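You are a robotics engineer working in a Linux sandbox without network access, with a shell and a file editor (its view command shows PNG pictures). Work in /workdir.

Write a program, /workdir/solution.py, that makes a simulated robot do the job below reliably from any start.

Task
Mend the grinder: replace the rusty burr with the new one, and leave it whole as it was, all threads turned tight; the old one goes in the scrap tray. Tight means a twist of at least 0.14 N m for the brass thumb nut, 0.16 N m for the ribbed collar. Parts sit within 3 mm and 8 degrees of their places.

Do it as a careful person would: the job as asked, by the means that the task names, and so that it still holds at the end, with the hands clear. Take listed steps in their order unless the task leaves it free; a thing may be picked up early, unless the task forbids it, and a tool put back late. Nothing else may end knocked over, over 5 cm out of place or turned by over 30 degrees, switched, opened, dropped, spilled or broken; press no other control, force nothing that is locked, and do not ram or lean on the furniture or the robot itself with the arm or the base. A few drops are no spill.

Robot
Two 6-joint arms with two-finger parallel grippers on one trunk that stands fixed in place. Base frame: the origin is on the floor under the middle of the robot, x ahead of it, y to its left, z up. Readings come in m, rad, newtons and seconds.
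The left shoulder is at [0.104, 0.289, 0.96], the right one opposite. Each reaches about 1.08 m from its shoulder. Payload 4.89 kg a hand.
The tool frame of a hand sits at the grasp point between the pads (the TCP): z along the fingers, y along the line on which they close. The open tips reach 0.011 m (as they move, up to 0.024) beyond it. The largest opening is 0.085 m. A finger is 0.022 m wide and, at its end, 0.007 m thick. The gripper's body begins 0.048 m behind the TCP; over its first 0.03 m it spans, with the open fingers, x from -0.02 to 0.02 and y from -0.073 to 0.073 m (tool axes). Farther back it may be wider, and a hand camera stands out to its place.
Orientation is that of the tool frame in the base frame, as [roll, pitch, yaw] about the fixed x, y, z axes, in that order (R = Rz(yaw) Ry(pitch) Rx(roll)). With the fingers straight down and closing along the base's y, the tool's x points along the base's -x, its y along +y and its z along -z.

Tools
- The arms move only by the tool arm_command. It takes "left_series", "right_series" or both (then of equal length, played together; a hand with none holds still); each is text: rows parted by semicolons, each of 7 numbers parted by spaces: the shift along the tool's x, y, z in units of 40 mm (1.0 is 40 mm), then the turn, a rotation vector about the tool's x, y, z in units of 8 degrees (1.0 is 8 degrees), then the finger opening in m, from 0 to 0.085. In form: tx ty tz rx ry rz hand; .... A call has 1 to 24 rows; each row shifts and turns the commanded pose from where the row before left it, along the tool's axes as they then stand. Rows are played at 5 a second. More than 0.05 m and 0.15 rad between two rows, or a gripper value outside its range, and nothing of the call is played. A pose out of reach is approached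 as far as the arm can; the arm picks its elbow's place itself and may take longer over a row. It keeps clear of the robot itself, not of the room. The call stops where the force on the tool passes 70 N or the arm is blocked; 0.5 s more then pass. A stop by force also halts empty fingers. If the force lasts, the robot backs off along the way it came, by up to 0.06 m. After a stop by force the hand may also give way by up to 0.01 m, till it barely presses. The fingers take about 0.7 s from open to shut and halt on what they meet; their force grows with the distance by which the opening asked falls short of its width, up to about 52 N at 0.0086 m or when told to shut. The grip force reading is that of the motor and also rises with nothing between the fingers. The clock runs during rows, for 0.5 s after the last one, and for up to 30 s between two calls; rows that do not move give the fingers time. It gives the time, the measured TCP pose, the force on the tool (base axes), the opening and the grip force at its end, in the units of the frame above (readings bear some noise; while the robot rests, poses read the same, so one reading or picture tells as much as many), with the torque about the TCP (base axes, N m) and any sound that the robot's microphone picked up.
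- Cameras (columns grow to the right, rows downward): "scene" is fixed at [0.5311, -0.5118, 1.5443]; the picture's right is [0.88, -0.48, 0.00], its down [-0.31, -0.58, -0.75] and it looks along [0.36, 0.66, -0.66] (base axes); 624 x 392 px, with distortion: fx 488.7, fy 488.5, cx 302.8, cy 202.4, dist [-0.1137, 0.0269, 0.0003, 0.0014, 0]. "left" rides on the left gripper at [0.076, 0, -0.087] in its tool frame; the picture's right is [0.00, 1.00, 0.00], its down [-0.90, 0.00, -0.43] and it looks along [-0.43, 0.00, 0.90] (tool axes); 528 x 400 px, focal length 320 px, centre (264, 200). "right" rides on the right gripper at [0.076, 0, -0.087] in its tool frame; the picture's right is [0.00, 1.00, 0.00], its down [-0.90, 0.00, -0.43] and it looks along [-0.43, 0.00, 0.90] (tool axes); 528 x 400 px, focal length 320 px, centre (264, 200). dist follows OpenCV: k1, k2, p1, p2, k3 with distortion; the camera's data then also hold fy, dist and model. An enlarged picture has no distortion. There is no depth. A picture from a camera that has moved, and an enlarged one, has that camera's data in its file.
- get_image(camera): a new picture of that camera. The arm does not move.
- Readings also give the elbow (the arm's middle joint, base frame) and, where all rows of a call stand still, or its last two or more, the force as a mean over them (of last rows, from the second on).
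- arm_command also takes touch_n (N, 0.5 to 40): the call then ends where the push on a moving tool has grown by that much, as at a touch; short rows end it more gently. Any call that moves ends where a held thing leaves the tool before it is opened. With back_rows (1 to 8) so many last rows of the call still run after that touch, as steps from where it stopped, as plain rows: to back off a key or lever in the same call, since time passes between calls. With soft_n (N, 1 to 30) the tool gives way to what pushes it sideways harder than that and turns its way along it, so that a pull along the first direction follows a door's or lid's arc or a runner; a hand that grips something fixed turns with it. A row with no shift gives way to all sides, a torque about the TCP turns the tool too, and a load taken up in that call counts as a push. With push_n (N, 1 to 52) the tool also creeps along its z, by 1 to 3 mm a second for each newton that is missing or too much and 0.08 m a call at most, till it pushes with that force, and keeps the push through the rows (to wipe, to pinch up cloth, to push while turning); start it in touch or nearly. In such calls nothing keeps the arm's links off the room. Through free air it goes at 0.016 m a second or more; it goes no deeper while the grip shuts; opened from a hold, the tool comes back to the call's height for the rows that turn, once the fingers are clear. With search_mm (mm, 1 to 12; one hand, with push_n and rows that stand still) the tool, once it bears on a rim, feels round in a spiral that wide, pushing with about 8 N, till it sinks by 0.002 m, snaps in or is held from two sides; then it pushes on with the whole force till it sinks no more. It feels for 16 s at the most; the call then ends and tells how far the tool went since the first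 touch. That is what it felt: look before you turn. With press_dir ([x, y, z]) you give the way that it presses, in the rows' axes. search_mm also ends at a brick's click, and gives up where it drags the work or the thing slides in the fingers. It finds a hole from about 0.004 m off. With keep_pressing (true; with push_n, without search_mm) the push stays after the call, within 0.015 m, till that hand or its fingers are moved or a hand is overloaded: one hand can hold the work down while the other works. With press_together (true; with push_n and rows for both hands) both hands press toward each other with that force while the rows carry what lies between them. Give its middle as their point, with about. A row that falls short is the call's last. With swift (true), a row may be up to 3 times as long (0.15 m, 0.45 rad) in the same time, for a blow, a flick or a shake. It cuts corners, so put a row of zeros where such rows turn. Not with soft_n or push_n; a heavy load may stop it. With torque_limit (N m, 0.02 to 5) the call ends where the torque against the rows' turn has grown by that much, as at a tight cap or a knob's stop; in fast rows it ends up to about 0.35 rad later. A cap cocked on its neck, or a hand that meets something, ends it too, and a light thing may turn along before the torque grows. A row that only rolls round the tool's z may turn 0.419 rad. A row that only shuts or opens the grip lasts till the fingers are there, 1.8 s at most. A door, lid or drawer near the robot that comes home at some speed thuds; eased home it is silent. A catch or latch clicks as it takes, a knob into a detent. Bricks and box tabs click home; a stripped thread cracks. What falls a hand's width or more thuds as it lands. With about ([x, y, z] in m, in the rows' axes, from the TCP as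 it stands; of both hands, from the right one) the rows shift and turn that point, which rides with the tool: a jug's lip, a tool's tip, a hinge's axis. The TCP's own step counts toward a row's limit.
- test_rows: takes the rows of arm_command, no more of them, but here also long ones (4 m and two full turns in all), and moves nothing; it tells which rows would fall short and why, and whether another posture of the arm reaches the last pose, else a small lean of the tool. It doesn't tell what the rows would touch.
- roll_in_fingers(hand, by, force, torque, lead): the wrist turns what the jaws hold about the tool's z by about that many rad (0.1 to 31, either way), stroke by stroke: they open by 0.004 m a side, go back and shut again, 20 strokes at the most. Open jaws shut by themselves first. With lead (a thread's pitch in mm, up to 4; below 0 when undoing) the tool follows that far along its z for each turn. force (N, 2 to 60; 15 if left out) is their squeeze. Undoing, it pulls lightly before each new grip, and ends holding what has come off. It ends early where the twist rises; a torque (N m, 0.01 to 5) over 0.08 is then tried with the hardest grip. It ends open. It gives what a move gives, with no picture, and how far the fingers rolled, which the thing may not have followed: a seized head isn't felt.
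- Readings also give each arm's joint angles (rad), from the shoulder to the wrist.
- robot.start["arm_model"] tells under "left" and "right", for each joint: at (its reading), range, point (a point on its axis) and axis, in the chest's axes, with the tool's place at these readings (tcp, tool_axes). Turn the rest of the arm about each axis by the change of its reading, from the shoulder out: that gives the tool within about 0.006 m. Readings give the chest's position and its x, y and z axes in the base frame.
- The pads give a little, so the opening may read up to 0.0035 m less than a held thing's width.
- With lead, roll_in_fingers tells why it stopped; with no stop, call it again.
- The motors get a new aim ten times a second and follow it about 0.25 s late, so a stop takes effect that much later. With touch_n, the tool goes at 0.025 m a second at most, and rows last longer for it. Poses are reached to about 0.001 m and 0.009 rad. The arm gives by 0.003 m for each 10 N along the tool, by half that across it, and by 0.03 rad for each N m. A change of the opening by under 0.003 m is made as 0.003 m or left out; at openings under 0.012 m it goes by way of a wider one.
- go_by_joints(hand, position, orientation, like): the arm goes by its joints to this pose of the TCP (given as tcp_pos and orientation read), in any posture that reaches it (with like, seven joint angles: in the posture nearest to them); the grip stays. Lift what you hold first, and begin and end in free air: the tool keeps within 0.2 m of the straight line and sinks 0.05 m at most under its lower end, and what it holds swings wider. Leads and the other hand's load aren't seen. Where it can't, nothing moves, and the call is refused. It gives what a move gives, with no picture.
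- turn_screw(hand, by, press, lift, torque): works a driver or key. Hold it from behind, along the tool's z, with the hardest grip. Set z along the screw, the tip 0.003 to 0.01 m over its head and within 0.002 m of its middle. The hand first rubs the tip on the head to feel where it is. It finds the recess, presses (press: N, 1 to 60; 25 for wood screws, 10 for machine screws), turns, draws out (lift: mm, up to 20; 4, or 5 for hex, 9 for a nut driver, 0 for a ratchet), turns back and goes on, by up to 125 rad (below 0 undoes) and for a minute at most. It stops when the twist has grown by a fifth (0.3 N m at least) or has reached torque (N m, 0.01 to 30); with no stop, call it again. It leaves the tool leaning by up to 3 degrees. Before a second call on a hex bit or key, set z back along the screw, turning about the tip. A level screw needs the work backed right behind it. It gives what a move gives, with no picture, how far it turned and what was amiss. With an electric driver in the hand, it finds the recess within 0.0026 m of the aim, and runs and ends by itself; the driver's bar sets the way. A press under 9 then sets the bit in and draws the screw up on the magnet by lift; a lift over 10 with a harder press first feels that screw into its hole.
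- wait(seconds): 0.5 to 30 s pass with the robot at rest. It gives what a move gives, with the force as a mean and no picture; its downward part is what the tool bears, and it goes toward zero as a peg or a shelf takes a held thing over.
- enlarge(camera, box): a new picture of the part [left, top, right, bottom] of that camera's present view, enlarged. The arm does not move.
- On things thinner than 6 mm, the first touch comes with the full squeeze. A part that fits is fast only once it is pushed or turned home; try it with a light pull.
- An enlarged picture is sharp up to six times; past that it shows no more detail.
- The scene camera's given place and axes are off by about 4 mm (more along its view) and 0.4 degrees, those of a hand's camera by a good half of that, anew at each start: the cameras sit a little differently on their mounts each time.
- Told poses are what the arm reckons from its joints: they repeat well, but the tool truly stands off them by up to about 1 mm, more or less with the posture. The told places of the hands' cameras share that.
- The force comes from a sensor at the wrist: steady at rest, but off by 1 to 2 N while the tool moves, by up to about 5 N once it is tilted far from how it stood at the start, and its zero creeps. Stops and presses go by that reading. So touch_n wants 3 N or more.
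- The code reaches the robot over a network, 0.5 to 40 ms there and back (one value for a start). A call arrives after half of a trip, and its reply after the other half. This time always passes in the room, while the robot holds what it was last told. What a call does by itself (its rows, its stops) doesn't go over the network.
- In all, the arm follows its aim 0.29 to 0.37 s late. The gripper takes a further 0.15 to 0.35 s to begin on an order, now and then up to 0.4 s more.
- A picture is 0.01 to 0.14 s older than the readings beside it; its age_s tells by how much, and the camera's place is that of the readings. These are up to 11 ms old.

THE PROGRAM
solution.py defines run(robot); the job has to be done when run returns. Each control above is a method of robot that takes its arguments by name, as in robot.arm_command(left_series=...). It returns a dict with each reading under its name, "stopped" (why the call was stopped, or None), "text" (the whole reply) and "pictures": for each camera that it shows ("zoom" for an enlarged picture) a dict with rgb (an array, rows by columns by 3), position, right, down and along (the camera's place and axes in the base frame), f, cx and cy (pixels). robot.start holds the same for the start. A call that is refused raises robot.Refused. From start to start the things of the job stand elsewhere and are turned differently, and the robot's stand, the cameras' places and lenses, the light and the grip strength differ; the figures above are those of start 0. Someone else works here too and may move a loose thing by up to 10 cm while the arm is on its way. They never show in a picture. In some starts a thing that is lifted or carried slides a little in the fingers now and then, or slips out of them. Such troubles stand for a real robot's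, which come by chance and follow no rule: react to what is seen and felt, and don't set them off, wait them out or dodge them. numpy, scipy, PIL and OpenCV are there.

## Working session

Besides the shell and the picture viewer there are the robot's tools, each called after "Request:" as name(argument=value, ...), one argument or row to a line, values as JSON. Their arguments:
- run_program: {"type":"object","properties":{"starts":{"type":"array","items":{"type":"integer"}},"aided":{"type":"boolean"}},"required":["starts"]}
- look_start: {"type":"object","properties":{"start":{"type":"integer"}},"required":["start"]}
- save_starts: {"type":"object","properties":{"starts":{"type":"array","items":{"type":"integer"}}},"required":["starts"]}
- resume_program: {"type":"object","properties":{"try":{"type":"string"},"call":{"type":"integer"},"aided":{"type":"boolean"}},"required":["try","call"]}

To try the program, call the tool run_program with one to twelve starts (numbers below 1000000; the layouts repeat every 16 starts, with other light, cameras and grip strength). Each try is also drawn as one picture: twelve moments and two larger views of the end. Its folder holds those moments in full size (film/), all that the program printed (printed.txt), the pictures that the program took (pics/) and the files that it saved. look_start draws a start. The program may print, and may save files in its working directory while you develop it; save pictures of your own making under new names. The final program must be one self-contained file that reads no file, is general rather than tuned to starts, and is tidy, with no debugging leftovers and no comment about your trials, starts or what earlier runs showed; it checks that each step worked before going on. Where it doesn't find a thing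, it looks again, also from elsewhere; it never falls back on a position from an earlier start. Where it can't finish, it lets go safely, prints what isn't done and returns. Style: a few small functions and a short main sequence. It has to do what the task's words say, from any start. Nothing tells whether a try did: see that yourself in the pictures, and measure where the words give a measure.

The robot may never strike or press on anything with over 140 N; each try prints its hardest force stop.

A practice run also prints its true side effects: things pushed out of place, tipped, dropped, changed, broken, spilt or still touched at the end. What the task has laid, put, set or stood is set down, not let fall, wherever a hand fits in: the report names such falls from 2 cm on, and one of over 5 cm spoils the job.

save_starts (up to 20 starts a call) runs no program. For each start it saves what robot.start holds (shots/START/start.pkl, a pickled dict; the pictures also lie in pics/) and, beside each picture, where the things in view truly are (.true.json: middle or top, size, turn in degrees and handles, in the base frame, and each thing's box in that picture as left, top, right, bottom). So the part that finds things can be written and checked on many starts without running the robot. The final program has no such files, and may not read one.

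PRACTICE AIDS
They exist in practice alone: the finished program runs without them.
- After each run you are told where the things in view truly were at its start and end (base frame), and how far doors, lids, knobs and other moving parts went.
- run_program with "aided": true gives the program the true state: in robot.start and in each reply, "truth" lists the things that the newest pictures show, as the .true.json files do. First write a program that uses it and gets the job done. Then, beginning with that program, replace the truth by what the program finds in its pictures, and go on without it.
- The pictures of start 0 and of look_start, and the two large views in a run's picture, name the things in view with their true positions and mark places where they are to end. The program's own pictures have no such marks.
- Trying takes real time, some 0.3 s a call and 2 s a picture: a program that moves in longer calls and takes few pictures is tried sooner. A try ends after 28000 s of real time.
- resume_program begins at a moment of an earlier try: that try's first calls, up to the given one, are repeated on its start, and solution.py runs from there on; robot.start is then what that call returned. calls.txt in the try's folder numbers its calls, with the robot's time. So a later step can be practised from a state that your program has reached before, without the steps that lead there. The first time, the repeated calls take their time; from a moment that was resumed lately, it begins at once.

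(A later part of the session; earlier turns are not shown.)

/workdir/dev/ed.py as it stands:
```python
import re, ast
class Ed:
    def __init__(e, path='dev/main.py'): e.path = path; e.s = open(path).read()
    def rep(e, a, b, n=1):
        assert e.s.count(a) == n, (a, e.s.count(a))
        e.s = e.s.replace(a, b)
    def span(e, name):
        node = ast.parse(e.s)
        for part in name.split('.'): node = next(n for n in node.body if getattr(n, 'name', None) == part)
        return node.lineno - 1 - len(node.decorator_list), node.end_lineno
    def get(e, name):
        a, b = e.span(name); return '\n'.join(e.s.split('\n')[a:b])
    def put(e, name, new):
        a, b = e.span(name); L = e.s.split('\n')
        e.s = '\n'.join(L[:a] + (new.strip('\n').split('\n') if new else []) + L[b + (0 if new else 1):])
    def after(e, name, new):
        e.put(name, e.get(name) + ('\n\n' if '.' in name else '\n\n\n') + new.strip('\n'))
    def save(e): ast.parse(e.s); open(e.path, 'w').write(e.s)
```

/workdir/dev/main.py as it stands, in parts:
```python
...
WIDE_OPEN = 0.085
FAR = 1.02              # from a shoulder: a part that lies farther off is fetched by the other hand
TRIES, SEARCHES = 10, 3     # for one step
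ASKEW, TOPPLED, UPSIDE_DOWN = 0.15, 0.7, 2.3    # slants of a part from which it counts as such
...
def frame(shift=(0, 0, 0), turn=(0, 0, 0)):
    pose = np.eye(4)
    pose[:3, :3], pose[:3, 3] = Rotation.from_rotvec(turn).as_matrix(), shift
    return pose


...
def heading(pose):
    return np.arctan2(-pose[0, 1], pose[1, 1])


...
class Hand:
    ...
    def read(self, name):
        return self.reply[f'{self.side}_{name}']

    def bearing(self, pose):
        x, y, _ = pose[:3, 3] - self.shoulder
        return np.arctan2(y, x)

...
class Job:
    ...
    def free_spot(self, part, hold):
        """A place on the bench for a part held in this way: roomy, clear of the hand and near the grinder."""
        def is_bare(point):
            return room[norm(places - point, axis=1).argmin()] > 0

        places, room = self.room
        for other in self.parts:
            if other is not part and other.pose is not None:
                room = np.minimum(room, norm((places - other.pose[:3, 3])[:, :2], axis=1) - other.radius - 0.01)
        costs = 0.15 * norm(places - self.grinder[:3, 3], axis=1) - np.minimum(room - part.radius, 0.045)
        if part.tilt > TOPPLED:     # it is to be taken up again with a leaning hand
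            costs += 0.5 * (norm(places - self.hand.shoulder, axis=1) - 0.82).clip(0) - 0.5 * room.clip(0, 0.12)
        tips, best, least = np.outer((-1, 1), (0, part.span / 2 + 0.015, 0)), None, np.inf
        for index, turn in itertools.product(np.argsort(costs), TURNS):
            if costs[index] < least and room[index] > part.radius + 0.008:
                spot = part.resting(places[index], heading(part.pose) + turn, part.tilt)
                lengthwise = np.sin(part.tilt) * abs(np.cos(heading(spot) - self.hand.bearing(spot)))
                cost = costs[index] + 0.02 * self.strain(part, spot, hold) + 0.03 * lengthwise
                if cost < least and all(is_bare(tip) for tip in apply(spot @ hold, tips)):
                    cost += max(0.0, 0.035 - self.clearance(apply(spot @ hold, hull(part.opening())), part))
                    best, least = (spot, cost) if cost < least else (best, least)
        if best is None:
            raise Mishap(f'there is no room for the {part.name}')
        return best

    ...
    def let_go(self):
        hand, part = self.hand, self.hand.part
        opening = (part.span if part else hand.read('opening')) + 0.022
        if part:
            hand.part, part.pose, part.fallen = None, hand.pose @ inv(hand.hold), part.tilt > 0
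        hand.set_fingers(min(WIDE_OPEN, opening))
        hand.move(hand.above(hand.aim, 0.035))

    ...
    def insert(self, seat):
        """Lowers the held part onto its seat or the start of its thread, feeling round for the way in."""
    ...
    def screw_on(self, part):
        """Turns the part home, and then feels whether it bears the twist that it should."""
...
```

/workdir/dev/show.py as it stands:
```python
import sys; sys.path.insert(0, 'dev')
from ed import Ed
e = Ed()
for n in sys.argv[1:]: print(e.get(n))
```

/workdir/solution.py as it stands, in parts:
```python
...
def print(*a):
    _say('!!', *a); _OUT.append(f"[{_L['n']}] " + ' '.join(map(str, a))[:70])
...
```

```bash
cd /workdir; grep -A200 "mount collar" runs/047_start18/log.txt | grep -v -E "  no |searching|hold |lower" | cut -c1-200 | head -70; echo; grep -A14 "DROP lid" runs/047_start21/log.txt | cut -c1-200
```

```text
[452 1126s] ===== mount collar
[455 1130s] located collar [713.18 297.59 778.37] sl 0.0 share 0.81 vs expected [ 0.02  0.05 -0.11] err [ 0.18 -0.41  1.37] yaw -94.6 true 12.0 tilt 0  G -94.4
[459 1135s]   rescue collar slant 0 -> 0 span 56.0 tool tilt 15 in part 15 spin -0.01
[463 1145s]   took collar tilt 15 op 0.0562 ff 41.6
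[465 1148s] INJECTED DROP collar [0.7099, 0.2948, 0.8572]
[465 1148s] !! the collar slipped out of the fingers
[465 1148s] RECOVER holding None [0.7099, 0.2948, 0.8572] ff 34.0
[490 1166s]     tumbled 0.1 collar [702.29 379.24 769.08] tilt 91 axis -147 share 0.62
[493 1171s]     tumbled 0.015 collar [701.62 379.87 768.73] tilt 90 axis 34 share 0.83
[493 1171s] located collar [716.92 390.27 768.7 ] sl 90.1 share 0.83 vs expected [ 3.31 92.31 -8.3 ] err [ 0.62 -0.13 -0.27] yaw -145.8 true -56.0 tilt 90  G -93.8
[496 1176s]   rescue collar slant 90 -> 90 span 56.0 tool tilt 45 in part 135 spin 0.14
[500 1186s]   took collar tilt 45 op 0.0573 ff 41.9
[509 1203s]     tumbled 0.015 collar [ 758.73 -259.21  768.77] tilt 90 axis 69 share 0.84
[509 1203s] located collar [ 765.43 -241.96  768.84] sl 89.8 share 0.84 vs expected [ 6.9  -2.96 -0.41] err [ 0.73 -0.21 -0.23] yaw 68.8 true -21.0 tilt 90  G -94.0
[513 1208s]   rescue collar slant 90 -> 18 span 56.0 tool tilt 45 in part 45 spin -0.77
[517 1218s]   took collar tilt 45 op 0.0573 ff 41.8
[527 1240s] HAND left
[530 1247s]     tumbled 0.015 collar [767.36 311.59 759.56] tilt 2 axis 164 share 0.80
[531 1247s] located collar [767.23 311.68 778.77] sl 0.2 share 0.75 vs expected [-1.58 -5.46 -5.62] err [0.23 0.68 1.77] yaw -43.6 true -106.0 tilt 0  G -94.0
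[535 1253s]   rescue collar slant 0 -> 0 span 56.0 tool tilt 0 in part 0 spin 0.01
[539 1265s]   took collar tilt 0 op 0.0581 ff 41.0
[550 1279s] located collar [933.92 144.08 779.16] sl 0.2 share 0.79 vs expected [ 0.12 -0.34  1.12] err [-0.08  0.08  2.16] yaw -77.8 true -141.0 tilt 0  G -93.8
[554 1285s]   rescue collar slant 0 -> 0 span 56.0 tool tilt 0 in part 0 spin -0.11
[558 1294s]   took collar tilt 0 op 0.0581 ff 41.7
[569 1308s] located collar [802.38 313.2  778.76] sl 0.1 share 0.77 vs expected [-0.32 -0.17  0.47] err [-0.62  0.2   1.76] yaw -77.8 true -141.0 tilt 0  G -93.8
[573 1314s]   rescue collar slant 0 -> 0 span 56.0 tool tilt 0 in part 0 spin 0.08
[577 1324s]   took collar tilt 0 op 0.0581 ff 41.8
[588 1340s] located collar [932.2  143.88 779.05] sl 0.1 share 0.74 vs expected [-0.28 -0.02  1.02] err [-0.8  -0.12  2.05] yaw -112.1 true -175.0 tilt 0  G -93.8
[592 1345s]   rescue collar slant 0 -> 0 span 56.0 tool tilt 0 in part 0 spin -0.04
[596 1355s]   took collar tilt 0 op 0.0581 ff 41.5
[607 1368s] located collar [803.35 312.89 778.91] sl 0.2 share 0.79 vs expected [ 0.13 -0.31  1.01] err [-0.65 -0.11  1.91] yaw -112.2 true -176.0 tilt 0  G -93.8
[611 1374s]   rescue collar slant 0 -> 0 span 56.0 tool tilt 0 in part 0 spin -0.10
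[615 1384s]   took collar tilt 0 op 0.057 ff 41.8
[626 1400s] located collar [932.19 143.21 778.98] sl 0.0 share 0.73 vs expected [-0.09 -0.09  0.83] err [0.19 0.21 1.98] yaw -146.6 true 151.0 tilt 0  G -93.8
[630 1405s]   rescue collar slant 0 -> 0 span 56.0 tool tilt 0 in part 0 spin 0.04
[634 1415s]   took collar tilt 0 op 0.0581 ff 41.5
[645 1429s] located collar [802.61 313.2  778.79] sl 0.1 share 0.80 vs expected [ 0.23 -0.2   0.29] err [-0.39  0.2   1.79] yaw -146.6 true 150.0 tilt 0  G -93.8
[649 1435s]   rescue collar slant 0 -> 0 span 56.0 tool tilt 0 in part 0 spin -0.02
[653 1447s]   took collar tilt 0 op 0.057 ff 41.5
[664 1461s] located collar [932.39 143.81 779.08] sl 0.2 share 0.79 vs expected [-0.39 -0.55  0.95] err [-0.61 -0.19  2.08] yaw 179.2 true 116.0 tilt 0  G -93.8
[664 1461s] !! Stopped: giving up on the collar. Not done: fit the collar, fit the hopper, fit the lid, check the scrap tray
[666 1466s] end; cpu 51

[32 39s] INJECTED DROP lid [0.7757, 0.0742, 0.9922]
[32 39s] !! the lid slipped out of the fingers
[32 39s] RECOVER holding None [0.7757, 0.0742, 0.9922] ff 29.9
[36 43s]     no lid [775.66  74.29 748.5 ] share 0.07
[38 44s]     no lid [775.66  74.29 748.5 ] share 0.10
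[42 49s]     searching 0 lid ([0.663, -0.064, 0.754], [0.74, 0.768], 'tilt', 180, 'yaw', 17.0)
[43 49s]     sighted lid [668.21 -66.81 754.76] share 0.65
[48 54s] located lid [664.01 -66.14 755.83] sl 3.6 share 0.73 vs expected [-111.65 -140.42    7.33] err [ 1.07 -2.4  -2.42] yaw -120.3 true 17.0 tilt 180  G -120.4
[48 54s] ===== put_aside hopper
[53 60s] located hopper [817.19 124.27 934.11] sl 0.2 share 0.99 vs expected [0.16 0.09 0.11] err [0.19 0.27 0.11] yaw -120.4 true -120.0 tilt 0 SEATED G -120.4
[57 68s]   took hopper tilt 0 op 0.0043 ff 33.5
[62 74s]   hold hopper in tool [  0.39 -40.    -0.71] changed [ 0.   0.  -0.1] turn 0.0 share 0.68 op 0.0043 ff 33.6
[64 77s]   lower gap -0.0 F [-0.5, -0.3, 0.9]
[68 80s] located hopper [718.29 223.6  810.32] sl 0.2 share 1.00 vs expected [ 0.87 -0.1   0.34] err [0.29 0.6  0.32] yaw -120.2 true -119.0 tilt 0  G -120.4
[68 80s] ===== put_aside collar
```

```bash
cd /workdir; python3 - <<'EOF'
import sys; sys.path.insert(0, 'dev')
from ed import Ed
e = Ed()
e.rep("""        costs = 0.15 * norm(places - self.grinder[:3, 3], axis=1) - np.minimum(room - part.radius, 0.045)
        if part.tilt > TOPPLED:     # it is to be taken up again with a leaning hand
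            costs += 0.5 * (norm(places - self.hand.shoulder, axis=1) - 0.82).clip(0) - 0.5 * room.clip(0, 0.12)
""", """        reach = norm((places - self.hands[0].shoulder)[:, :2], axis=1)
        costs = 0.15 * norm(places - self.grinder[:3, 3], axis=1) - np.minimum(room - part.radius, 0.045)
        costs += reach > NEAR
        if part.tilt > TOPPLED:     # it is to be taken up again with a leaning hand
            costs += 0.5 * (reach - 0.79).clip(0) - 0.5 * room.clip(0, 0.12)
""")
e.rep("FAR = 1.02 ", "NEAR = 0.91             # from a shoulder: so far out the fingers can still point straight down\nFAR = 1.02 ")
e.rep("abs(np.cos(heading(spot) - self.hand.bearing(spot)))", "abs(np.cos(heading(spot) - self.hands[0].bearing(spot)))")
e.save()
EOF
python3 dev/show.py Job.free_spot; grep -B3 -A14 "did not close on the collar" runs/047_start18/log.txt | cut -c1-200; grep -B6 -A10 "met something on their way to the collar" runs/047_start21/log.txt | cut -c1-200; grep -B5 -A8 "did not close on the ring" runs/047_start10/log.txt | cut -c1-200
```

```text
    def free_spot(self, part, hold):
        """A place on the bench for a part held in this way: roomy, clear of the hand and near the grinder."""
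        def is_bare(point):
            return room[norm(places - point, axis=1).argmin()] > 0

        places, room = self.room
        for other in self.parts:
            if other is not part and other.pose is not None:
                room = np.minimum(room, norm((places - other.pose[:3, 3])[:, :2], axis=1) - other.radius - 0.01)
        reach = norm((places - self.hands[0].shoulder)[:, :2], axis=1)
        costs = 0.15 * norm(places - self.grinder[:3, 3], axis=1) - np.minimum(room - part.radius, 0.045)
        costs += reach > NEAR
        if part.tilt > TOPPLED:     # it is to be taken up again with a leaning hand
            costs += 0.5 * (reach - 0.79).clip(0) - 0.5 * room.clip(0, 0.12)
        tips, best, least = np.outer((-1, 1), (0, part.span / 2 + 0.015, 0)), None, np.inf
        for index, turn in itertools.product(np.argsort(costs), TURNS):
            if costs[index] < least and room[index] > part.radius + 0.008:
                spot = part.resting(places[index], heading(part.pose) + turn, part.tilt)
                lengthwise = np.sin(part.tilt) * abs(np.cos(heading(spot) - self.hands[0].bearing(spot)))
                cost = costs[index] + 0.02 * self.strain(part, spot, hold) + 0.03 * lengthwise
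                if cost < least and all(is_bare(tip) for tip in apply(spot @ hold, tips)):
                    cost += max(0.0, 0.035 - self.clearance(apply(spot @ hold, hull(part.opening())), part))
                    best, least = (spot, cost) if cost < least else (best, least)
        if best is None:
            raise Mishap(f'there is no room for the {part.name}')
        return best
[148 311s]     tumbled 0.015 collar [757.55 311.14 758.61] tilt 180 axis -107 share 0.89
[148 311s] located collar [757.53 311.07 740.11] sl 179.8 share 0.89 vs expected [ -9.71  -6.39 -44.62] err [ 0.55 -0.86  0.61] yaw -51.0 true 117.0 tilt 180  G -93.8
[151 316s]   rescue collar slant 180 -> 108 span 57.4 tool tilt 30 in part 150 spin 0.03
[155 328s] !! the fingers did not close on the collar
[155 328s] RECOVER holding None [0.7624, 0.3101, 0.7804] ff 34.0
[159 336s] HAND right
[163 344s]     not tumbled collar [757.62 311.14 740.11]
[165 346s]     not tumbled collar [757.62 311.14 740.11]
[169 353s]     searching 0 collar None
[170 353s]     no collar [819.32 381.93 777.  ] share 0.54
[175 355s]     no collar [765.72  -3.67 877.4 ] share 0.42
[176 355s]     no collar [774.52  -3.67 877.4 ] share 0.46
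[177 355s]     no collar [791.32  -6.87 877.4 ] share 0.46
[181 356s]     no collar [776.92  -3.67 875.  ] share 0.49
[187 368s] HAND left
[189 372s]     tumbled 0.1 collar [966.56 416.82 770.34] tilt 96 axis -88 share 0.43
[192 377s]     not tumbled collar [967.36 398.42 768.57]
[194 379s]     not tumbled collar [967.36 398.42 768.57]
[92 221s]     searching 0 collar ([0.811, 0.117, 0.87], [0.838, 0.903], 'tilt', 26, 'yaw', 26.0)
[107 228s]     tumbled 0.1 collar [811.35 117.63 871.52] tilt 26 axis -130 share 0.70
[109 231s]     tumbled 0.015 collar [810.99 117.48 871.15] tilt 26 axis -129 share 0.77
[110 231s]     no collar [810.99 117.48 878.95] share 0.34
[110 231s] located collar [805.85 111.22 887.78] sl 26.0 share 0.34 vs expected [ -2.3    3.05 110.78] err [-0.01  0.48  1.15] yaw -139.9 true 26.0 tilt 26  G -120.6
[112 235s]   rescue collar slant 26 -> 0 span 56.0 tool tilt 26 in part 0 spin 0.05
[114 240s] !! the fingers met something on their way to the collar
[114 240s] RECOVER holding None [0.8062, 0.1118, 0.9022] ff 0.1
[119 245s] located hopper [718.42 223.62 810.49] sl 0.2 share 1.00 vs expected [0.13 0.01 0.17] err [0.42 0.62 0.49] yaw -120.2 true -119.0 tilt 0  G -120.6
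[123 250s] located new burr [894.19 -15.22 770.07] sl 0.2 share 1.00 vs expected [-0.01 -0.23 -0.27] err [ 0.19 -0.22  0.07] yaw -171.2 true 9.0 tilt 0  G -120.6
[126 252s]     no collar [816.92 124.47 877.23] share 0.28
[128 254s]     no collar [816.92 124.47 877.23] share 0.29
[130 256s]     tumbled 0.015 collar [809.39 114.04 869.87] tilt 34 axis -126 share 0.86
[131 256s]     no collar [809.39 114.04 875.44] share 0.25
[131 256s] located collar [803.22 105.67 885.17] sl 34.2 share 0.25 vs expected [-2.63 -5.55 -2.61] err [0.39 0.04 0.87] yaw -136.8 true 25.0 tilt 34  G -120.6
[133 259s]   rescue collar slant 34 -> 0 span 56.0 tool tilt 34 in part 0 spin -1.33
[137 268s]   took collar tilt 34 op 0.0569 ff 36.2
[429 1141s]   roll 31 rolled 3.927 z 0.8917 F [0.1, 0.7, 0.4] the twist at the wrist rose to the torque asked for
[433 1148s]   bears True [0.01, 0.02, 0.28, 0.32] z 0.8917
[437 1153s] located thumb nut [709.34  76.77 879.61] sl 0.7 share 0.94 vs expected [-0.07 -0.1   0.03] err [-0.66  0.77  0.61] yaw -38.0 true -42.0 tilt 0 SEATED G -38.0
[437 1153s] ===== mount ring burr
[440 1156s] located ring burr [640.82 185.37 765.39] sl 0.4 share 0.84 vs expected [-0.13  0.09 -0.12] err [-0.18  0.37  0.39] yaw -172.5 true 8.0 tilt 0  G -38.0
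[443 1163s] !! the fingers did not close on the ring burr
[443 1163s] RECOVER holding None [0.6402, 0.1854, 0.7788] ff 27.5
[447 1167s]     no ring burr [640.82 185.37 765.39] share 0.05
[449 1169s]     no ring burr [640.82 185.37 765.39] share 0.07
[453 1175s]     searching 0 ring burr ([0.713, 0.204, 0.752], [0.74, 0.765], 'tilt', 0, 'yaw', 11.0)
[456 1175s]     sighted ring burr [712.03 203.78 763.59] share 0.93
[459 1180s] located ring burr [712.91 204.   765.26] sl 0.3 share 0.81 vs expected [72.09 18.63 -0.12] err [-0.09  0.    0.26] yaw -169.4 true 11.0 tilt 0  G -38.0
[462 1190s]   took ring burr tilt 0 op 0.0408 ff 37.5
[464 1193s] INJECTED DROP ring burr [0.7121, 0.2039, 0.8369]
```

```bash
cd /workdir; python3 - <<'EOF'
import sys; sys.path.insert(0, 'dev')
from ed import Ed
e = Ed()
e.rep("""            self.screw_on(part) if part.pitch else self.let_go()
""", """            if part.pitch:
                self.screw_on(part)
            else:
                self.let_go()
""")
e.rep("FINGERTIPS = np.vstack(", "# The edges of the wide open fingers, in the tool frame.\nFINGERTIPS = np.vstack(")
e.rep("OVERLOOKS = (", "# Views from above: how far ahead and aside of the grinder they aim, and the tool's yaw and tilt.\nOVERLOOKS = (")
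e.rep("WRIST = np.array([0, 0, -0.242])\n", "WRIST = np.array([0, 0, -0.242])        # in the tool frame, as is the camera's nominal pose\n")
e.rep("""        self.new_burr.seat, self.new_burr.measured = part.seat, True
""", """        self.new_burr.seat, self.new_burr.measured = part.seat, True      # it is to sit where the old one sat
""")
e.rep('''"""The easiest hold that serves to take the part and to put it at one of the goals, after its cost."""''',
      '''"""Cost and hold: the easiest way to take the part that also serves to put it at one of the goals."""''')
e.save()
EOF
awk 'length > 120' dev/main.py; python3 - <<'EOF'
import ast, re
s = open('/workdir/dev/main.py').read(); t = ast.parse(s)
names = [n.name for n in ast.walk(t) if isinstance(n, (ast.FunctionDef, ast.ClassDef))] + [x.id for n in t.body if isinstance(n, ast.Assign) for x in ast.walk(n.targets[0]) if isinstance(x, ast.Name)] + [n.target.id for n in ast.walk(t) if isinstance(n, ast.AnnAssign)]
print('once only:', [n for n in names if len(re.findall(r'\b' + n + r'\b', s)) < 2])
for f in ast.walk(t):
    if isinstance(f, ast.FunctionDef):
        stored = {x.id for x in ast.walk(f) if isinstance(x, ast.Name) and isinstance(x.ctx, ast.Store)} | {a.arg for a in f.args.args}
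        loaded = {x.id for x in ast.walk(f) if isinstance(x, ast.Name) and isinstance(x.ctx, ast.Load)}
        if stored - loaded - {'_', 'self'}: print(f.name, stored - loaded - {'_'})
print(sorted(((f.end_lineno - f.lineno + 1, f.name) for f in ast.walk(t) if isinstance(f, ast.FunctionDef)), reverse=True)[:8])
EOF
cp dev/main.py solution.py; cp dev/main.py dev/main_048.py
```

```text
once only: ['run', '__post_init__']
[(26, 'free_spot'), (23, 'make_parts'), (21, 'tumbled'), (21, 'run'), (21, 'fit'), (19, 'repeat'), (19, 'mount'), (19, 'insert')]
```

Request:
run_program(
  starts=[100,101,102,103,104,105,106,107,108,109,110,111],
)

```text
start 100: the program ran to its end; ended at 960 s after 288 calls; force stops 0; side effects: none; picture: runs/048_start100/film.png
truly, at the start (base frame, m): coffee grinder middle [0.876, 0.076, 0.808], turned -107.0 degrees; new burr middle [0.721, -0.055, 0.755], turned -44.0 degrees; bean hopper middle [0.881, 0.075, 0.899], turned -107.0 degrees; hopper lid middle [0.881, 0.075, 0.941], turned -107.0 degrees; ribbed collar middle [0.881, 0.075, 0.857], turned -107.0 degrees; scrap top [0.841, -0.179, 0.744], turned -156.0 degrees; yellow plug middle [0.836, 0.365, 0.746], turned -90.0 degrees; yellow plug middle [0.836, 0.405, 0.746], turned -90.0 degrees
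truly, at the end (base frame, m): coffee grinder middle [0.876, 0.076, 0.808], turned -107.0 degrees; bean hopper middle [0.88, 0.075, 0.899], turned -107.0 degrees; hopper lid middle [0.88, 0.075, 0.941], turned -107.0 degrees; ribbed collar middle [0.881, 0.075, 0.858], turned -107.0 degrees; rusty burr middle [0.841, -0.179, 0.759], turned -111.0 degrees; scrap top [0.841, -0.179, 0.744], turned -156.0 degrees
truly, parts that move: spares box lid flap turns from 90 (shut) to 0 (open) degrees: 0 at the start, 0 to 0 on the way, 0 at the end; spares box left lid wing turns from 90 (shut) to 0 (open) degrees: 0 at the start, 0 to 0 on the way, 0 at the end; spares box lid turns from 90 (shut) to 0 (open) degrees: 0 at the start, 0 to 0 on the way, 0 at the end; spares box right lid wing turns from 90 (shut) to 0 (open) degrees: 0 at the start, 0 to 0 on the way, 0 at the end
The grinder is mended.

start 101: the program ran to its end; ended at 959 s after 288 calls; force stops 0; side effects: none; picture: runs/048_start101/film.png
truly, at the start (base frame, m): coffee grinder middle [0.813, 0.127, 0.808], turned -120.0 degrees; new burr middle [0.894, -0.015, 0.755], turned 9.0 degrees; bean hopper middle [0.817, 0.124, 0.899], turned -120.0 degrees; hopper lid middle [0.817, 0.124, 0.941], turned -120.0 degrees; ribbed collar middle [0.817, 0.124, 0.857], turned -120.0 degrees; scrap top [0.808, -0.121, 0.744], turned 104.0 degrees; yellow carton middle [0.715, -0.245, 0.749], turned -86.0 degrees
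truly, at the end (base frame, m): coffee grinder middle [0.813, 0.127, 0.808], turned -120.0 degrees; bean hopper middle [0.817, 0.124, 0.899], turned -120.0 degrees; hopper lid middle [0.817, 0.125, 0.941], turned -120.0 degrees; ribbed collar middle [0.817, 0.124, 0.858], turned -119.0 degrees; rusty burr middle [0.809, -0.12, 0.759], turned -121.0 degrees; scrap top [0.808, -0.121, 0.744], turned 104.0 degrees
truly, parts that move: spares box lid flap turns from 90 (shut) to 0 (open) degrees: 0 at the start, 0 to 0 on the way, 0 at the end; spares box left lid wing turns from 90 (shut) to 0 (open) degrees: 0 at the start, 0 to 0 on the way, 0 at the end; spares box lid turns from 90 (shut) to 0 (open) degrees: 0 at the start, 0 to 0 on the way, 0 at the end; spares box right lid wing turns from 90 (shut) to 0 (open) degrees: 0 at the start, 0 to 0 on the way, 0 at the end
The grinder is mended.

start 102: the program ran to its end; ended at 945 s after 289 calls; force stops 0; side effects: none; picture: runs/048_start102/film.png
truly, at the start (base frame, m): coffee grinder middle [0.725, 0.241, 0.808], turned -137.0 degrees; new burr middle [0.581, 0.048, 0.755], turned 144.0 degrees; bean hopper middle [0.728, 0.238, 0.899], turned -137.0 degrees; hopper lid middle [0.728, 0.238, 0.941], turned -137.0 degrees; ribbed collar middle [0.728, 0.238, 0.857], turned -137.0 degrees; scrap top [0.79, 0.0, 0.744], turned -90.0 degrees; yellow plug middle [0.736, 0.565, 0.746], turned -90.0 degrees
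truly, at the end (base frame, m): coffee grinder middle [0.725, 0.241, 0.808], turned -137.0 degrees; bean hopper middle [0.728, 0.238, 0.899], turned -140.0 degrees; hopper lid middle [0.727, 0.238, 0.941], turned -137.0 degrees; ribbed collar middle [0.728, 0.238, 0.858], turned -134.0 degrees; rusty burr middle [0.788, 0.0, 0.759], turned -135.0 degrees; scrap top [0.79, 0.0, 0.744], turned -90.0 degrees
truly, parts that move: spares box lid flap turns from 90 (shut) to 0 (open) degrees: 0 at the start, 0 to 0 on the way, 0 at the end; spares box left lid wing turns from 90 (shut) to 0 (open) degrees: 0 at the start, 0 to 0 on the way, 0 at the end; spares box lid turns from 90 (shut) to 0 (open) degrees: 0 at the start, 0 to 0 on the way, 0 at the end; spares box right lid wing turns from 90 (shut) to 0 (open) degrees: 0 at the start, 0 to 0 on the way, 0 at the end
The grinder is mended.

start 103: the program ran to its end; ended at 976 s after 308 calls; force stops 0; side effects: none; picture: runs/048_start103/film.png
truly, at the start (base frame, m): coffee grinder middle [0.823, 0.256, 0.808], turned -112.0 degrees; new burr middle [0.63, -0.073, 0.755], turned 139.0 degrees; bean hopper middle [0.828, 0.254, 0.899], turned -112.0 degrees; hopper lid middle [0.828, 0.254, 0.941], turned -112.0 degrees; ribbed collar middle [0.828, 0.254, 0.857], turned -112.0 degrees; scrap top [0.722, -0.004, 0.744], turned -92.0 degrees; yellow carton middle [0.665, -0.145, 0.749], turned -86.0 degrees; scrap tray middle [0.722, -0.004, 0.751], turned -92.0 degrees; green tape roll middle [0.747, -0.145, 0.749], turned -90.0 degrees; yellow plug middle [0.786, 0.565, 0.746], turned -90.0 degrees; orange carton middle [0.825, -0.145, 0.749], turned -96.0 degrees
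truly, at the end (base frame, m): coffee grinder middle [0.823, 0.255, 0.808], turned -112.0 degrees; bean hopper middle [0.827, 0.253, 0.899], turned -111.0 degrees; hopper lid middle [0.826, 0.253, 0.941], turned -112.0 degrees; ribbed collar middle [0.828, 0.254, 0.858], turned -110.0 degrees; rusty burr middle [0.722, -0.005, 0.759], turned -136.0 degrees; scrap top [0.722, -0.004, 0.744], turned -92.0 degrees
truly, parts that move: spares box lid flap turns from 90 (shut) to 0 (open) degrees: 0 at the start, 0 to 0 on the way, 0 at the end; spares box left lid wing turns from 90 (shut) to 0 (open) degrees: 0 at the start, 0 to 0 on the way, 0 at the end; spares box lid turns from 90 (shut) to 0 (open) degrees: 0 at the start, 0 to 0 on the way, 0 at the end; spares box right lid wing turns from 90 (shut) to 0 (open) degrees: 0 at the start, 0 to 0 on the way, 0 at the end; spares box left back ear turns from 90 (shut) to 0 (open) degrees: 0 at the start, 0 to 0 on the way, 0 at the end
the fingers did not close on the thumb nut
The grinder is mended.

start 104: the program ran to its end; ended at 945 s after 288 calls; force stops 0; side effects: none; picture: runs/048_start104/film.png
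truly, at the start (base frame, m): coffee grinder middle [0.909, 0.181, 0.808], turned -139.0 degrees; new burr middle [0.765, 0.08, 0.755], turned 9.0 degrees; bean hopper middle [0.912, 0.177, 0.899], turned -139.0 degrees; hopper lid middle [0.912, 0.177, 0.941], turned -139.0 degrees; ribbed collar middle [0.912, 0.177, 0.857], turned -139.0 degrees; scrap top [0.864, -0.084, 0.744], turned -152.0 degrees; yellow carton middle [0.715, -0.245, 0.749], turned -86.0 degrees
truly, at the end (base frame, m): coffee grinder middle [0.909, 0.181, 0.808], turned -139.0 degrees; bean hopper middle [0.911, 0.178, 0.899], turned -143.0 degrees; hopper lid middle [0.91, 0.178, 0.941], turned -139.0 degrees; ribbed collar middle [0.912, 0.177, 0.858], turned -136.0 degrees; rusty burr middle [0.864, -0.083, 0.759], turned -153.0 degrees; scrap top [0.864, -0.084, 0.744], turned -152.0 degrees
truly, parts that move: spares box lid flap turns from 90 (shut) to 0 (open) degrees: 0 at the start, 0 to 0 on the way, 0 at the end; spares box left lid wing turns from 90 (shut) to 0 (open) degrees: 0 at the start, 0 to 0 on the way, 0 at the end; spares box lid turns from 90 (shut) to 0 (open) degrees: 0 at the start, 0 to 0 on the way, 0 at the end; spares box right lid wing turns from 90 (shut) to 0 (open) degrees: 0 at the start, 0 to 0 on the way, 0 at the end
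The grinder is mended.

start 105: the program ran to its end; ended at 965 s after 289 calls; force stops 0; side effects: none; picture: runs/048_start105/film.png
truly, at the start (base frame, m): coffee grinder middle [0.845, 0.178, 0.808], turned -63.0 degrees; new burr middle [0.821, -0.022, 0.755], turned -157.0 degrees; bean hopper middle [0.85, 0.18, 0.899], turned -63.0 degrees; hopper lid middle [0.85, 0.18, 0.941], turned -63.0 degrees; ribbed collar middle [0.85, 0.18, 0.857], turned -63.0 degrees; scrap top [0.969, -0.035, 0.744], turned 28.0 degrees
truly, at the end (base frame, m): coffee grinder middle [0.845, 0.178, 0.808], turned -63.0 degrees; bean hopper middle [0.849, 0.18, 0.899], turned -65.0 degrees; hopper lid middle [0.849, 0.179, 0.941], turned -63.0 degrees; ribbed collar middle [0.85, 0.18, 0.858], turned -61.0 degrees; rusty burr middle [0.966, -0.034, 0.759], turned -61.0 degrees; scrap top [0.969, -0.035, 0.744], turned 28.0 degrees
truly, parts that move: spares box lid flap turns from 90 (shut) to 0 (open) degrees: 0 at the start, 0 to 0 on the way, 0 at the end; spares box left lid wing turns from 90 (shut) to 0 (open) degrees: 0 at the start, 0 to 0 on the way, 0 at the end; spares box lid turns from 90 (shut) to 0 (open) degrees: 0 at the start, 0 to 0 on the way, 0 at the end; spares box right lid wing turns from 90 (shut) to 0 (open) degrees: 0 at the start, 0 to 0 on the way, 0 at the end
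The grinder is mended.

start 106: the program ran to its end; ended at 1022 s after 315 calls; force stops 0; side effects: none; picture: runs/048_start106/film.png
truly, at the start (base frame, m): coffee grinder middle [0.707, 0.072, 0.808], turned -38.0 degrees; new burr middle [0.887, -0.045, 0.755], turned -64.0 degrees; bean hopper middle [0.71, 0.076, 0.899], turned -38.0 degrees; hopper lid middle [0.71, 0.076, 0.941], turned -38.0 degrees; ribbed collar middle [0.71, 0.076, 0.857], turned -38.0 degrees; scrap top [0.84, -0.15, 0.744], turned -90.0 degrees
truly, at the end (base frame, m): coffee grinder middle [0.707, 0.072, 0.808], turned -38.0 degrees; bean hopper middle [0.709, 0.076, 0.899], turned -39.0 degrees; hopper lid middle [0.709, 0.076, 0.941], turned -38.0 degrees; ribbed collar middle [0.71, 0.076, 0.858], turned -37.0 degrees; rusty burr middle [0.838, -0.15, 0.759], turned -45.0 degrees; scrap top [0.84, -0.15, 0.744], turned -90.0 degrees
truly, parts that move: spares box lid flap turns from 90 (shut) to 0 (open) degrees: 0 at the start, 0 to 0 on the way, 0 at the end; spares box left lid wing turns from 90 (shut) to 0 (open) degrees: 0 at the start, 0 to 0 on the way, 0 at the end; spares box lid turns from 90 (shut) to 0 (open) degrees: 0 at the start, 0 to 0 on the way, 0 at the end; spares box right lid wing turns from 90 (shut) to 0 (open) degrees: 0 at the start, 0 to 0 on the way, 0 at the end
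the fingers met something on their way to the ring burr
The grinder is mended.

start 107: the program ran to its end; ended at 962 s after 290 calls; force stops 0; side effects: none; picture: runs/048_start107/film.png
truly, at the start (base frame, m): coffee grinder middle [0.754, 0.138, 0.808], turned -70.0 degrees; new burr middle [0.702, 0.014, 0.755], turned 65.0 degrees; bean hopper middle [0.759, 0.139, 0.899], turned -70.0 degrees; hopper lid middle [0.759, 0.139, 0.941], turned -70.0 degrees; ribbed collar middle [0.759, 0.139, 0.857], turned -70.0 degrees; scrap top [0.79, -0.05, 0.744], turned -90.0 degrees; yellow carton middle [0.615, -0.195, 0.749], turned -86.0 degrees; green tape roll middle [0.697, -0.195, 0.749], turned -90.0 degrees; yellow plug middle [0.736, 0.515, 0.746], turned -90.0 degrees; orange carton middle [0.775, -0.195, 0.749], turned -96.0 degrees
truly, at the end (base frame, m): coffee grinder middle [0.754, 0.138, 0.808], turned -70.0 degrees; bean hopper middle [0.758, 0.14, 0.899], turned -70.0 degrees; hopper lid middle [0.758, 0.14, 0.941], turned -70.0 degrees; ribbed collar middle [0.759, 0.139, 0.858], turned -158.0 degrees; rusty burr middle [0.788, -0.048, 0.759], turned -90.0 degrees; scrap top [0.79, -0.05, 0.744], turned -90.0 degrees
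truly, parts that move: spares box lid flap turns from 90 (shut) to 0 (open) degrees: 0 at the start, 0 to 0 on the way, 0 at the end; spares box lid turns from 90 (shut) to 0 (open) degrees: 0 at the start, 0 to 0 on the way, 0 at the end; spares box left lid wing turns from 90 (shut) to 0 (open) degrees: 0 at the start, 0 to 0 on the way, 0 at the end; spares box right lid wing turns from 90 (shut) to 0 (open) degrees: 0 at the start, 0 to 0 on the way, 0 at the end
The grinder is mended.

start 108: the program ran to its end; ended at 988 s after 291 calls; force stops 0; side effects: none; picture: runs/048_start108/film.png
truly, at the start (base frame, m): coffee grinder middle [0.804, 0.194, 0.808], turned -100.0 degrees; new burr middle [0.715, -0.043, 0.755], turned -92.0 degrees; bean hopper middle [0.809, 0.193, 0.899], turned -100.0 degrees; hopper lid middle [0.809, 0.193, 0.941], turned -100.0 degrees; ribbed collar middle [0.809, 0.193, 0.857], turned -100.0 degrees; scrap top [0.854, -0.055, 0.744], turned 177.0 degrees
truly, at the end (base frame, m): coffee grinder middle [0.804, 0.194, 0.808], turned -100.0 degrees; bean hopper middle [0.808, 0.193, 0.899], turned -101.0 degrees; hopper lid middle [0.808, 0.193, 0.941], turned -100.0 degrees; ribbed collar middle [0.809, 0.193, 0.858], turned -100.0 degrees; rusty burr middle [0.855, -0.054, 0.759], turned -93.0 degrees; scrap top [0.854, -0.055, 0.744], turned 177.0 degrees
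truly, parts that move: spares box lid flap turns from 90 (shut) to 0 (open) degrees: 0 at the start, 0 to 0 on the way, 0 at the end; spares box left lid wing turns from 90 (shut) to 0 (open) degrees: 0 at the start, 0 to 0 on the way, 0 at the end; spares box lid turns from 90 (shut) to 0 (open) degrees: 0 at the start, 0 to 0 on the way, 0 at the end; spares box right lid wing turns from 90 (shut) to 0 (open) degrees: 0 at the start, 0 to 0 on the way, 0 at the end
The grinder is mended.

start 109: the program ran to its end; ended at 970 s after 291 calls; force stops 0; side effects: none; picture: runs/048_start109/film.png
truly, at the start (base frame, m): coffee grinder middle [0.851, 0.075, 0.808], turned -87.0 degrees; new burr middle [0.686, -0.175, 0.755], turned 118.0 degrees; bean hopper middle [0.856, 0.076, 0.899], turned -87.0 degrees; hopper lid middle [0.856, 0.076, 0.941], turned -87.0 degrees; ribbed collar middle [0.856, 0.076, 0.857], turned -87.0 degrees; scrap top [0.657, 0.075, 0.744], turned 162.0 degrees; yellow carton middle [0.615, -0.245, 0.749], turned -86.0 degrees; green tape roll middle [0.697, -0.245, 0.749], turned -90.0 degrees; scrap tray middle [0.657, 0.075, 0.751], turned 162.0 degrees; orange carton middle [0.775, -0.245, 0.749], turned -96.0 degrees
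truly, at the end (base frame, m): coffee grinder middle [0.851, 0.075, 0.808], turned -87.0 degrees; bean hopper middle [0.856, 0.075, 0.899], turned -87.0 degrees; hopper lid middle [0.855, 0.075, 0.941], turned -87.0 degrees; ribbed collar middle [0.856, 0.076, 0.858], turned -170.0 degrees; rusty burr middle [0.656, 0.074, 0.759], turned -108.0 degrees; scrap top [0.657, 0.075, 0.744], turned 162.0 degrees
truly, parts that move: spares box lid flap turns from 90 (shut) to 0 (open) degrees: 0 at the start, 0 to 0 on the way, 0 at the end; spares box lid turns from 90 (shut) to 0 (open) degrees: 0 at the start, 0 to 0 on the way, 0 at the end; spares box left lid wing turns from 90 (shut) to 0 (open) degrees: 0 at the start, 0 to 0 on the way, 0 at the end; spares box right lid wing turns from 90 (shut) to 0 (open) degrees: 0 at the start, 0 to 0 on the way, 0 at the end; spares box back wall turns from 90 (shut) to 0 (open) degrees: -0 at the start, -0 to -0 on the way, -0 at the end
The grinder is mended.

start 110: the program ran to its end; ended at 997 s after 307 calls; force stops 0; side effects: none; picture: runs/048_start110/film.png
truly, at the start (base frame, m): coffee grinder middle [0.891, 0.253, 0.808], turned -34.0 degrees; new burr middle [0.769, 0.205, 0.755], turned -162.0 degrees; bean hopper middle [0.893, 0.258, 0.899], turned -34.0 degrees; hopper lid middle [0.893, 0.258, 0.941], turned -34.0 degrees; ribbed collar middle [0.893, 0.258, 0.857], turned -34.0 degrees; scrap top [0.89, 0.0, 0.744], turned -90.0 degrees; yellow carton middle [0.715, -0.145, 0.749], turned -86.0 degrees; green tape roll middle [0.797, -0.145, 0.749], turned -90.0 degrees
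truly, at the end (base frame, m): coffee grinder middle [0.891, 0.254, 0.808], turned -34.0 degrees; bean hopper middle [0.893, 0.257, 0.899], turned -34.0 degrees; hopper lid middle [0.893, 0.257, 0.941], turned -34.0 degrees; ribbed collar middle [0.894, 0.258, 0.858], turned -32.0 degrees; rusty burr middle [0.887, 0.001, 0.759], turned -45.0 degrees; scrap top [0.89, 0.0, 0.744], turned -90.0 degrees
truly, parts that move: spares box lid flap turns from 90 (shut) to 0 (open) degrees: 0 at the start, 0 to 0 on the way, 0 at the end; spares box right lid wing turns from 90 (shut) to 0 (open) degrees: 0 at the start, 0 to 0 on the way, 0 at the end; spares box lid turns from 90 (shut) to 0 (open) degrees: 0 at the start, 0 to 0 on the way, 0 at the end
the fingers did not close on the ring burr
The grinder is mended.

start 111: the program ran to its end; ended at 960 s after 288 calls; force stops 0; side effects: none; picture: runs/048_start111/film.png
truly, at the start (base frame, m): coffee grinder middle [0.852, 0.154, 0.808], turned -158.0 degrees; new burr middle [0.736, 0.096, 0.755], turned -40.0 degrees; bean hopper middle [0.854, 0.15, 0.899], turned -158.0 degrees; hopper lid middle [0.854, 0.15, 0.941], turned -158.0 degrees; ribbed collar middle [0.854, 0.15, 0.857], turned -158.0 degrees; scrap top [0.818, -0.05, 0.744], turned 75.0 degrees; yellow carton middle [0.765, -0.195, 0.749], turned -86.0 degrees
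truly, at the end (base frame, m): coffee grinder middle [0.852, 0.154, 0.808], turned -158.0 degrees; bean hopper middle [0.853, 0.15, 0.899], turned -158.0 degrees; hopper lid middle [0.853, 0.15, 0.941], turned -157.0 degrees; ribbed collar middle [0.854, 0.15, 0.858], turned -155.0 degrees; rusty burr middle [0.815, -0.049, 0.759], turned -150.0 degrees; scrap top [0.818, -0.05, 0.744], turned 75.0 degrees
truly, parts that move: spares box lid flap turns from 90 (shut) to 0 (open) degrees: 0 at the start, 0 to 0 on the way, 0 at the end; spares box left lid wing turns from 90 (shut) to 0 (open) degrees: 0 at the start, 0 to 0 on the way, 0 at the end; spares box lid turns from 90 (shut) to 0 (open) degrees: 0 at the start, 0 to 0 on the way, 0 at the end
The grinder is mended.
```

View /workdir/runs/048_start106/film.png

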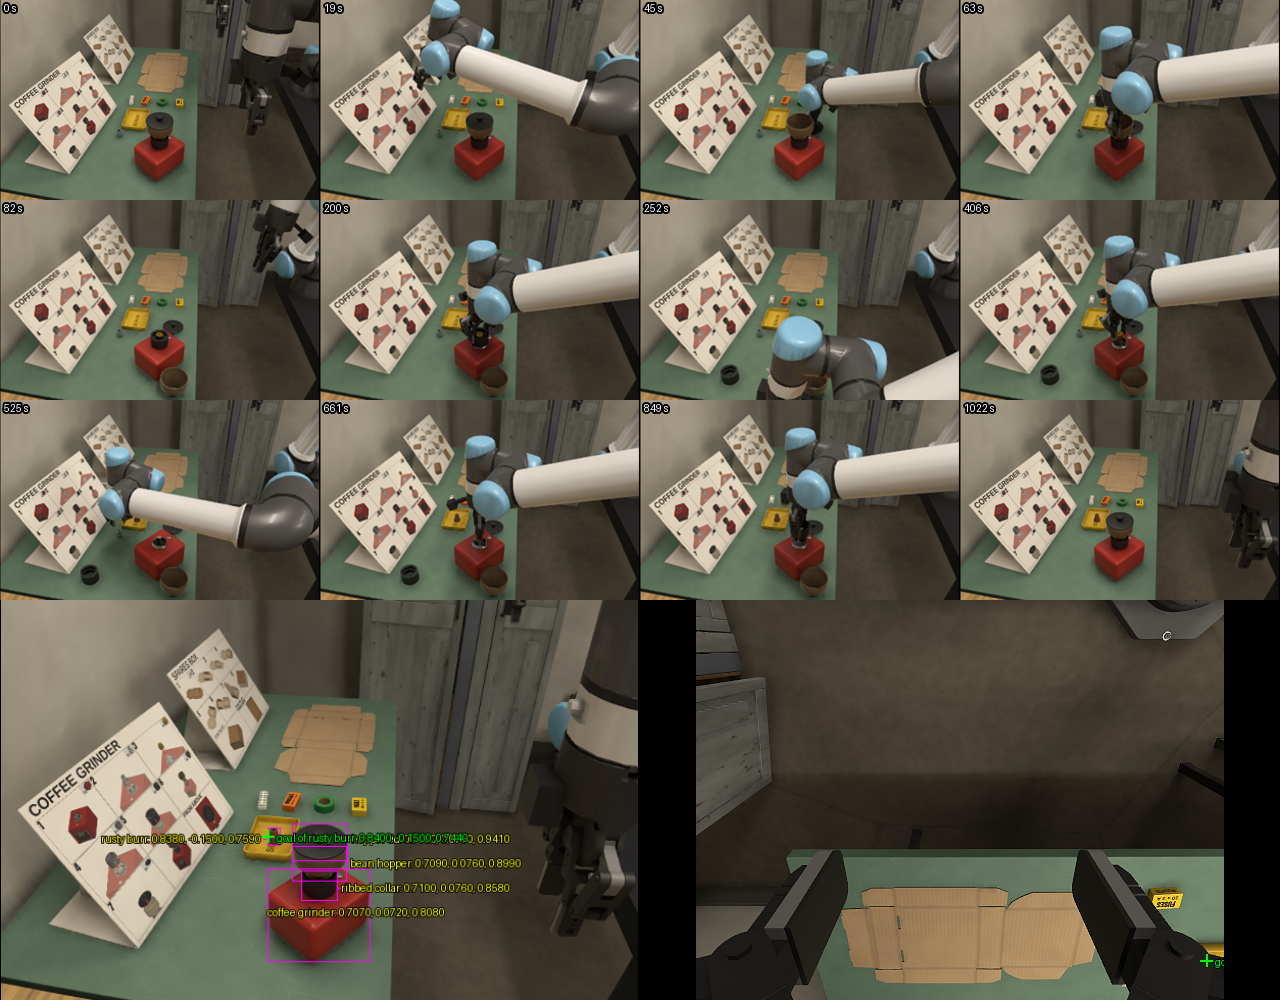

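```bash
cd /workdir; cat > dev/ends.py <<'EOF'
"""the close view after the collar is screwed on (burr, nut and ring still show), for each try"""
import sys, glob, numpy as np, cv2
from PIL import Image
ims = []
for run in sorted(glob.glob(f'runs/{sys.argv[1]}')):
    f = sorted(glob.glob(run + '/pics/*_zoom.png'), key=lambda x: int(x.split('/')[-1].split('_')[0]))
    rgb = np.array(Image.open(f[-int(sys.argv[2])]).convert('RGB'))[:, 64:-64]
    rgb = cv2.resize(np.uint8(255 * (rgb / 255) ** 0.7), (330, 330), interpolation=cv2.INTER_AREA); cv2.putText(rgb, run.split('start')[1], (5, 20), 0, 0.7, (255, 255, 0), 2); ims.append(rgb)
while len(ims) % 4: ims.append(0 * ims[0])
Image.fromarray(np.vstack([np.hstack(ims[k:k + 4]) for k in range(0, len(ims), 4)])).save('dev/o.png')
EOF
python3 dev/ends.py '048_*' 10
```

```text
(no output)
```

View /workdir/dev/o.png

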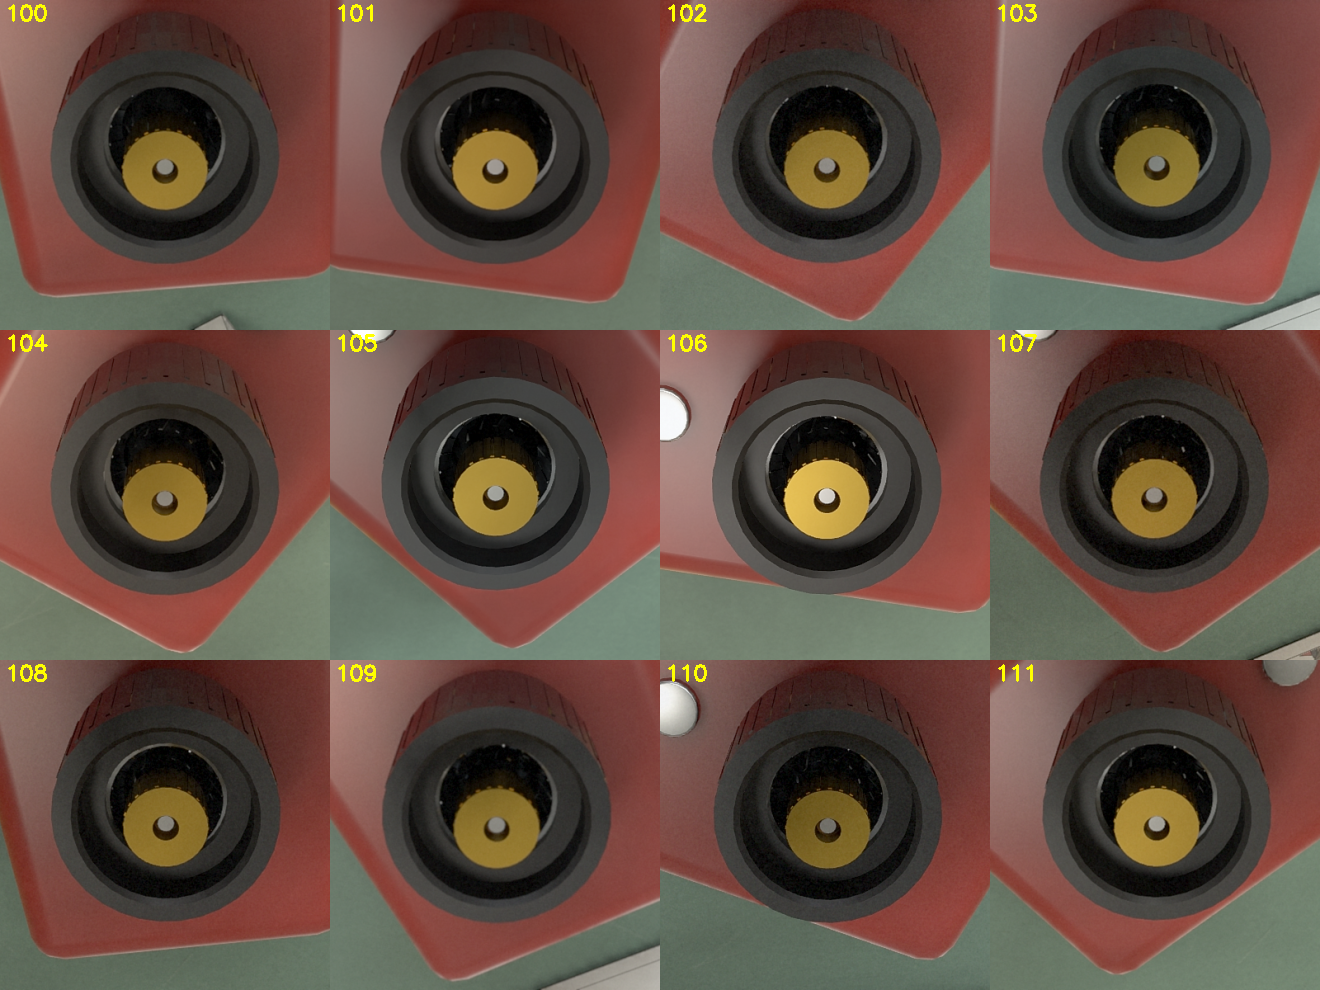

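```bash
cd /workdir; python3 - <<'EOF'
import sys; sys.path.insert(0, 'dev')
from ed import Ed
e = Ed()
e.rep("width=0.0205, depth=0.012, ways=4, hues", "width=0.0205, depth=0.012, hues")
e.rep("width=0.056, depth=0.022, ways=4, pitch", "width=0.056, depth=0.022, pitch")
e.save()
EOF
cp dev/main.py solution.py; cp dev/main.py dev/main_049.py
```

```text
(no output)
```

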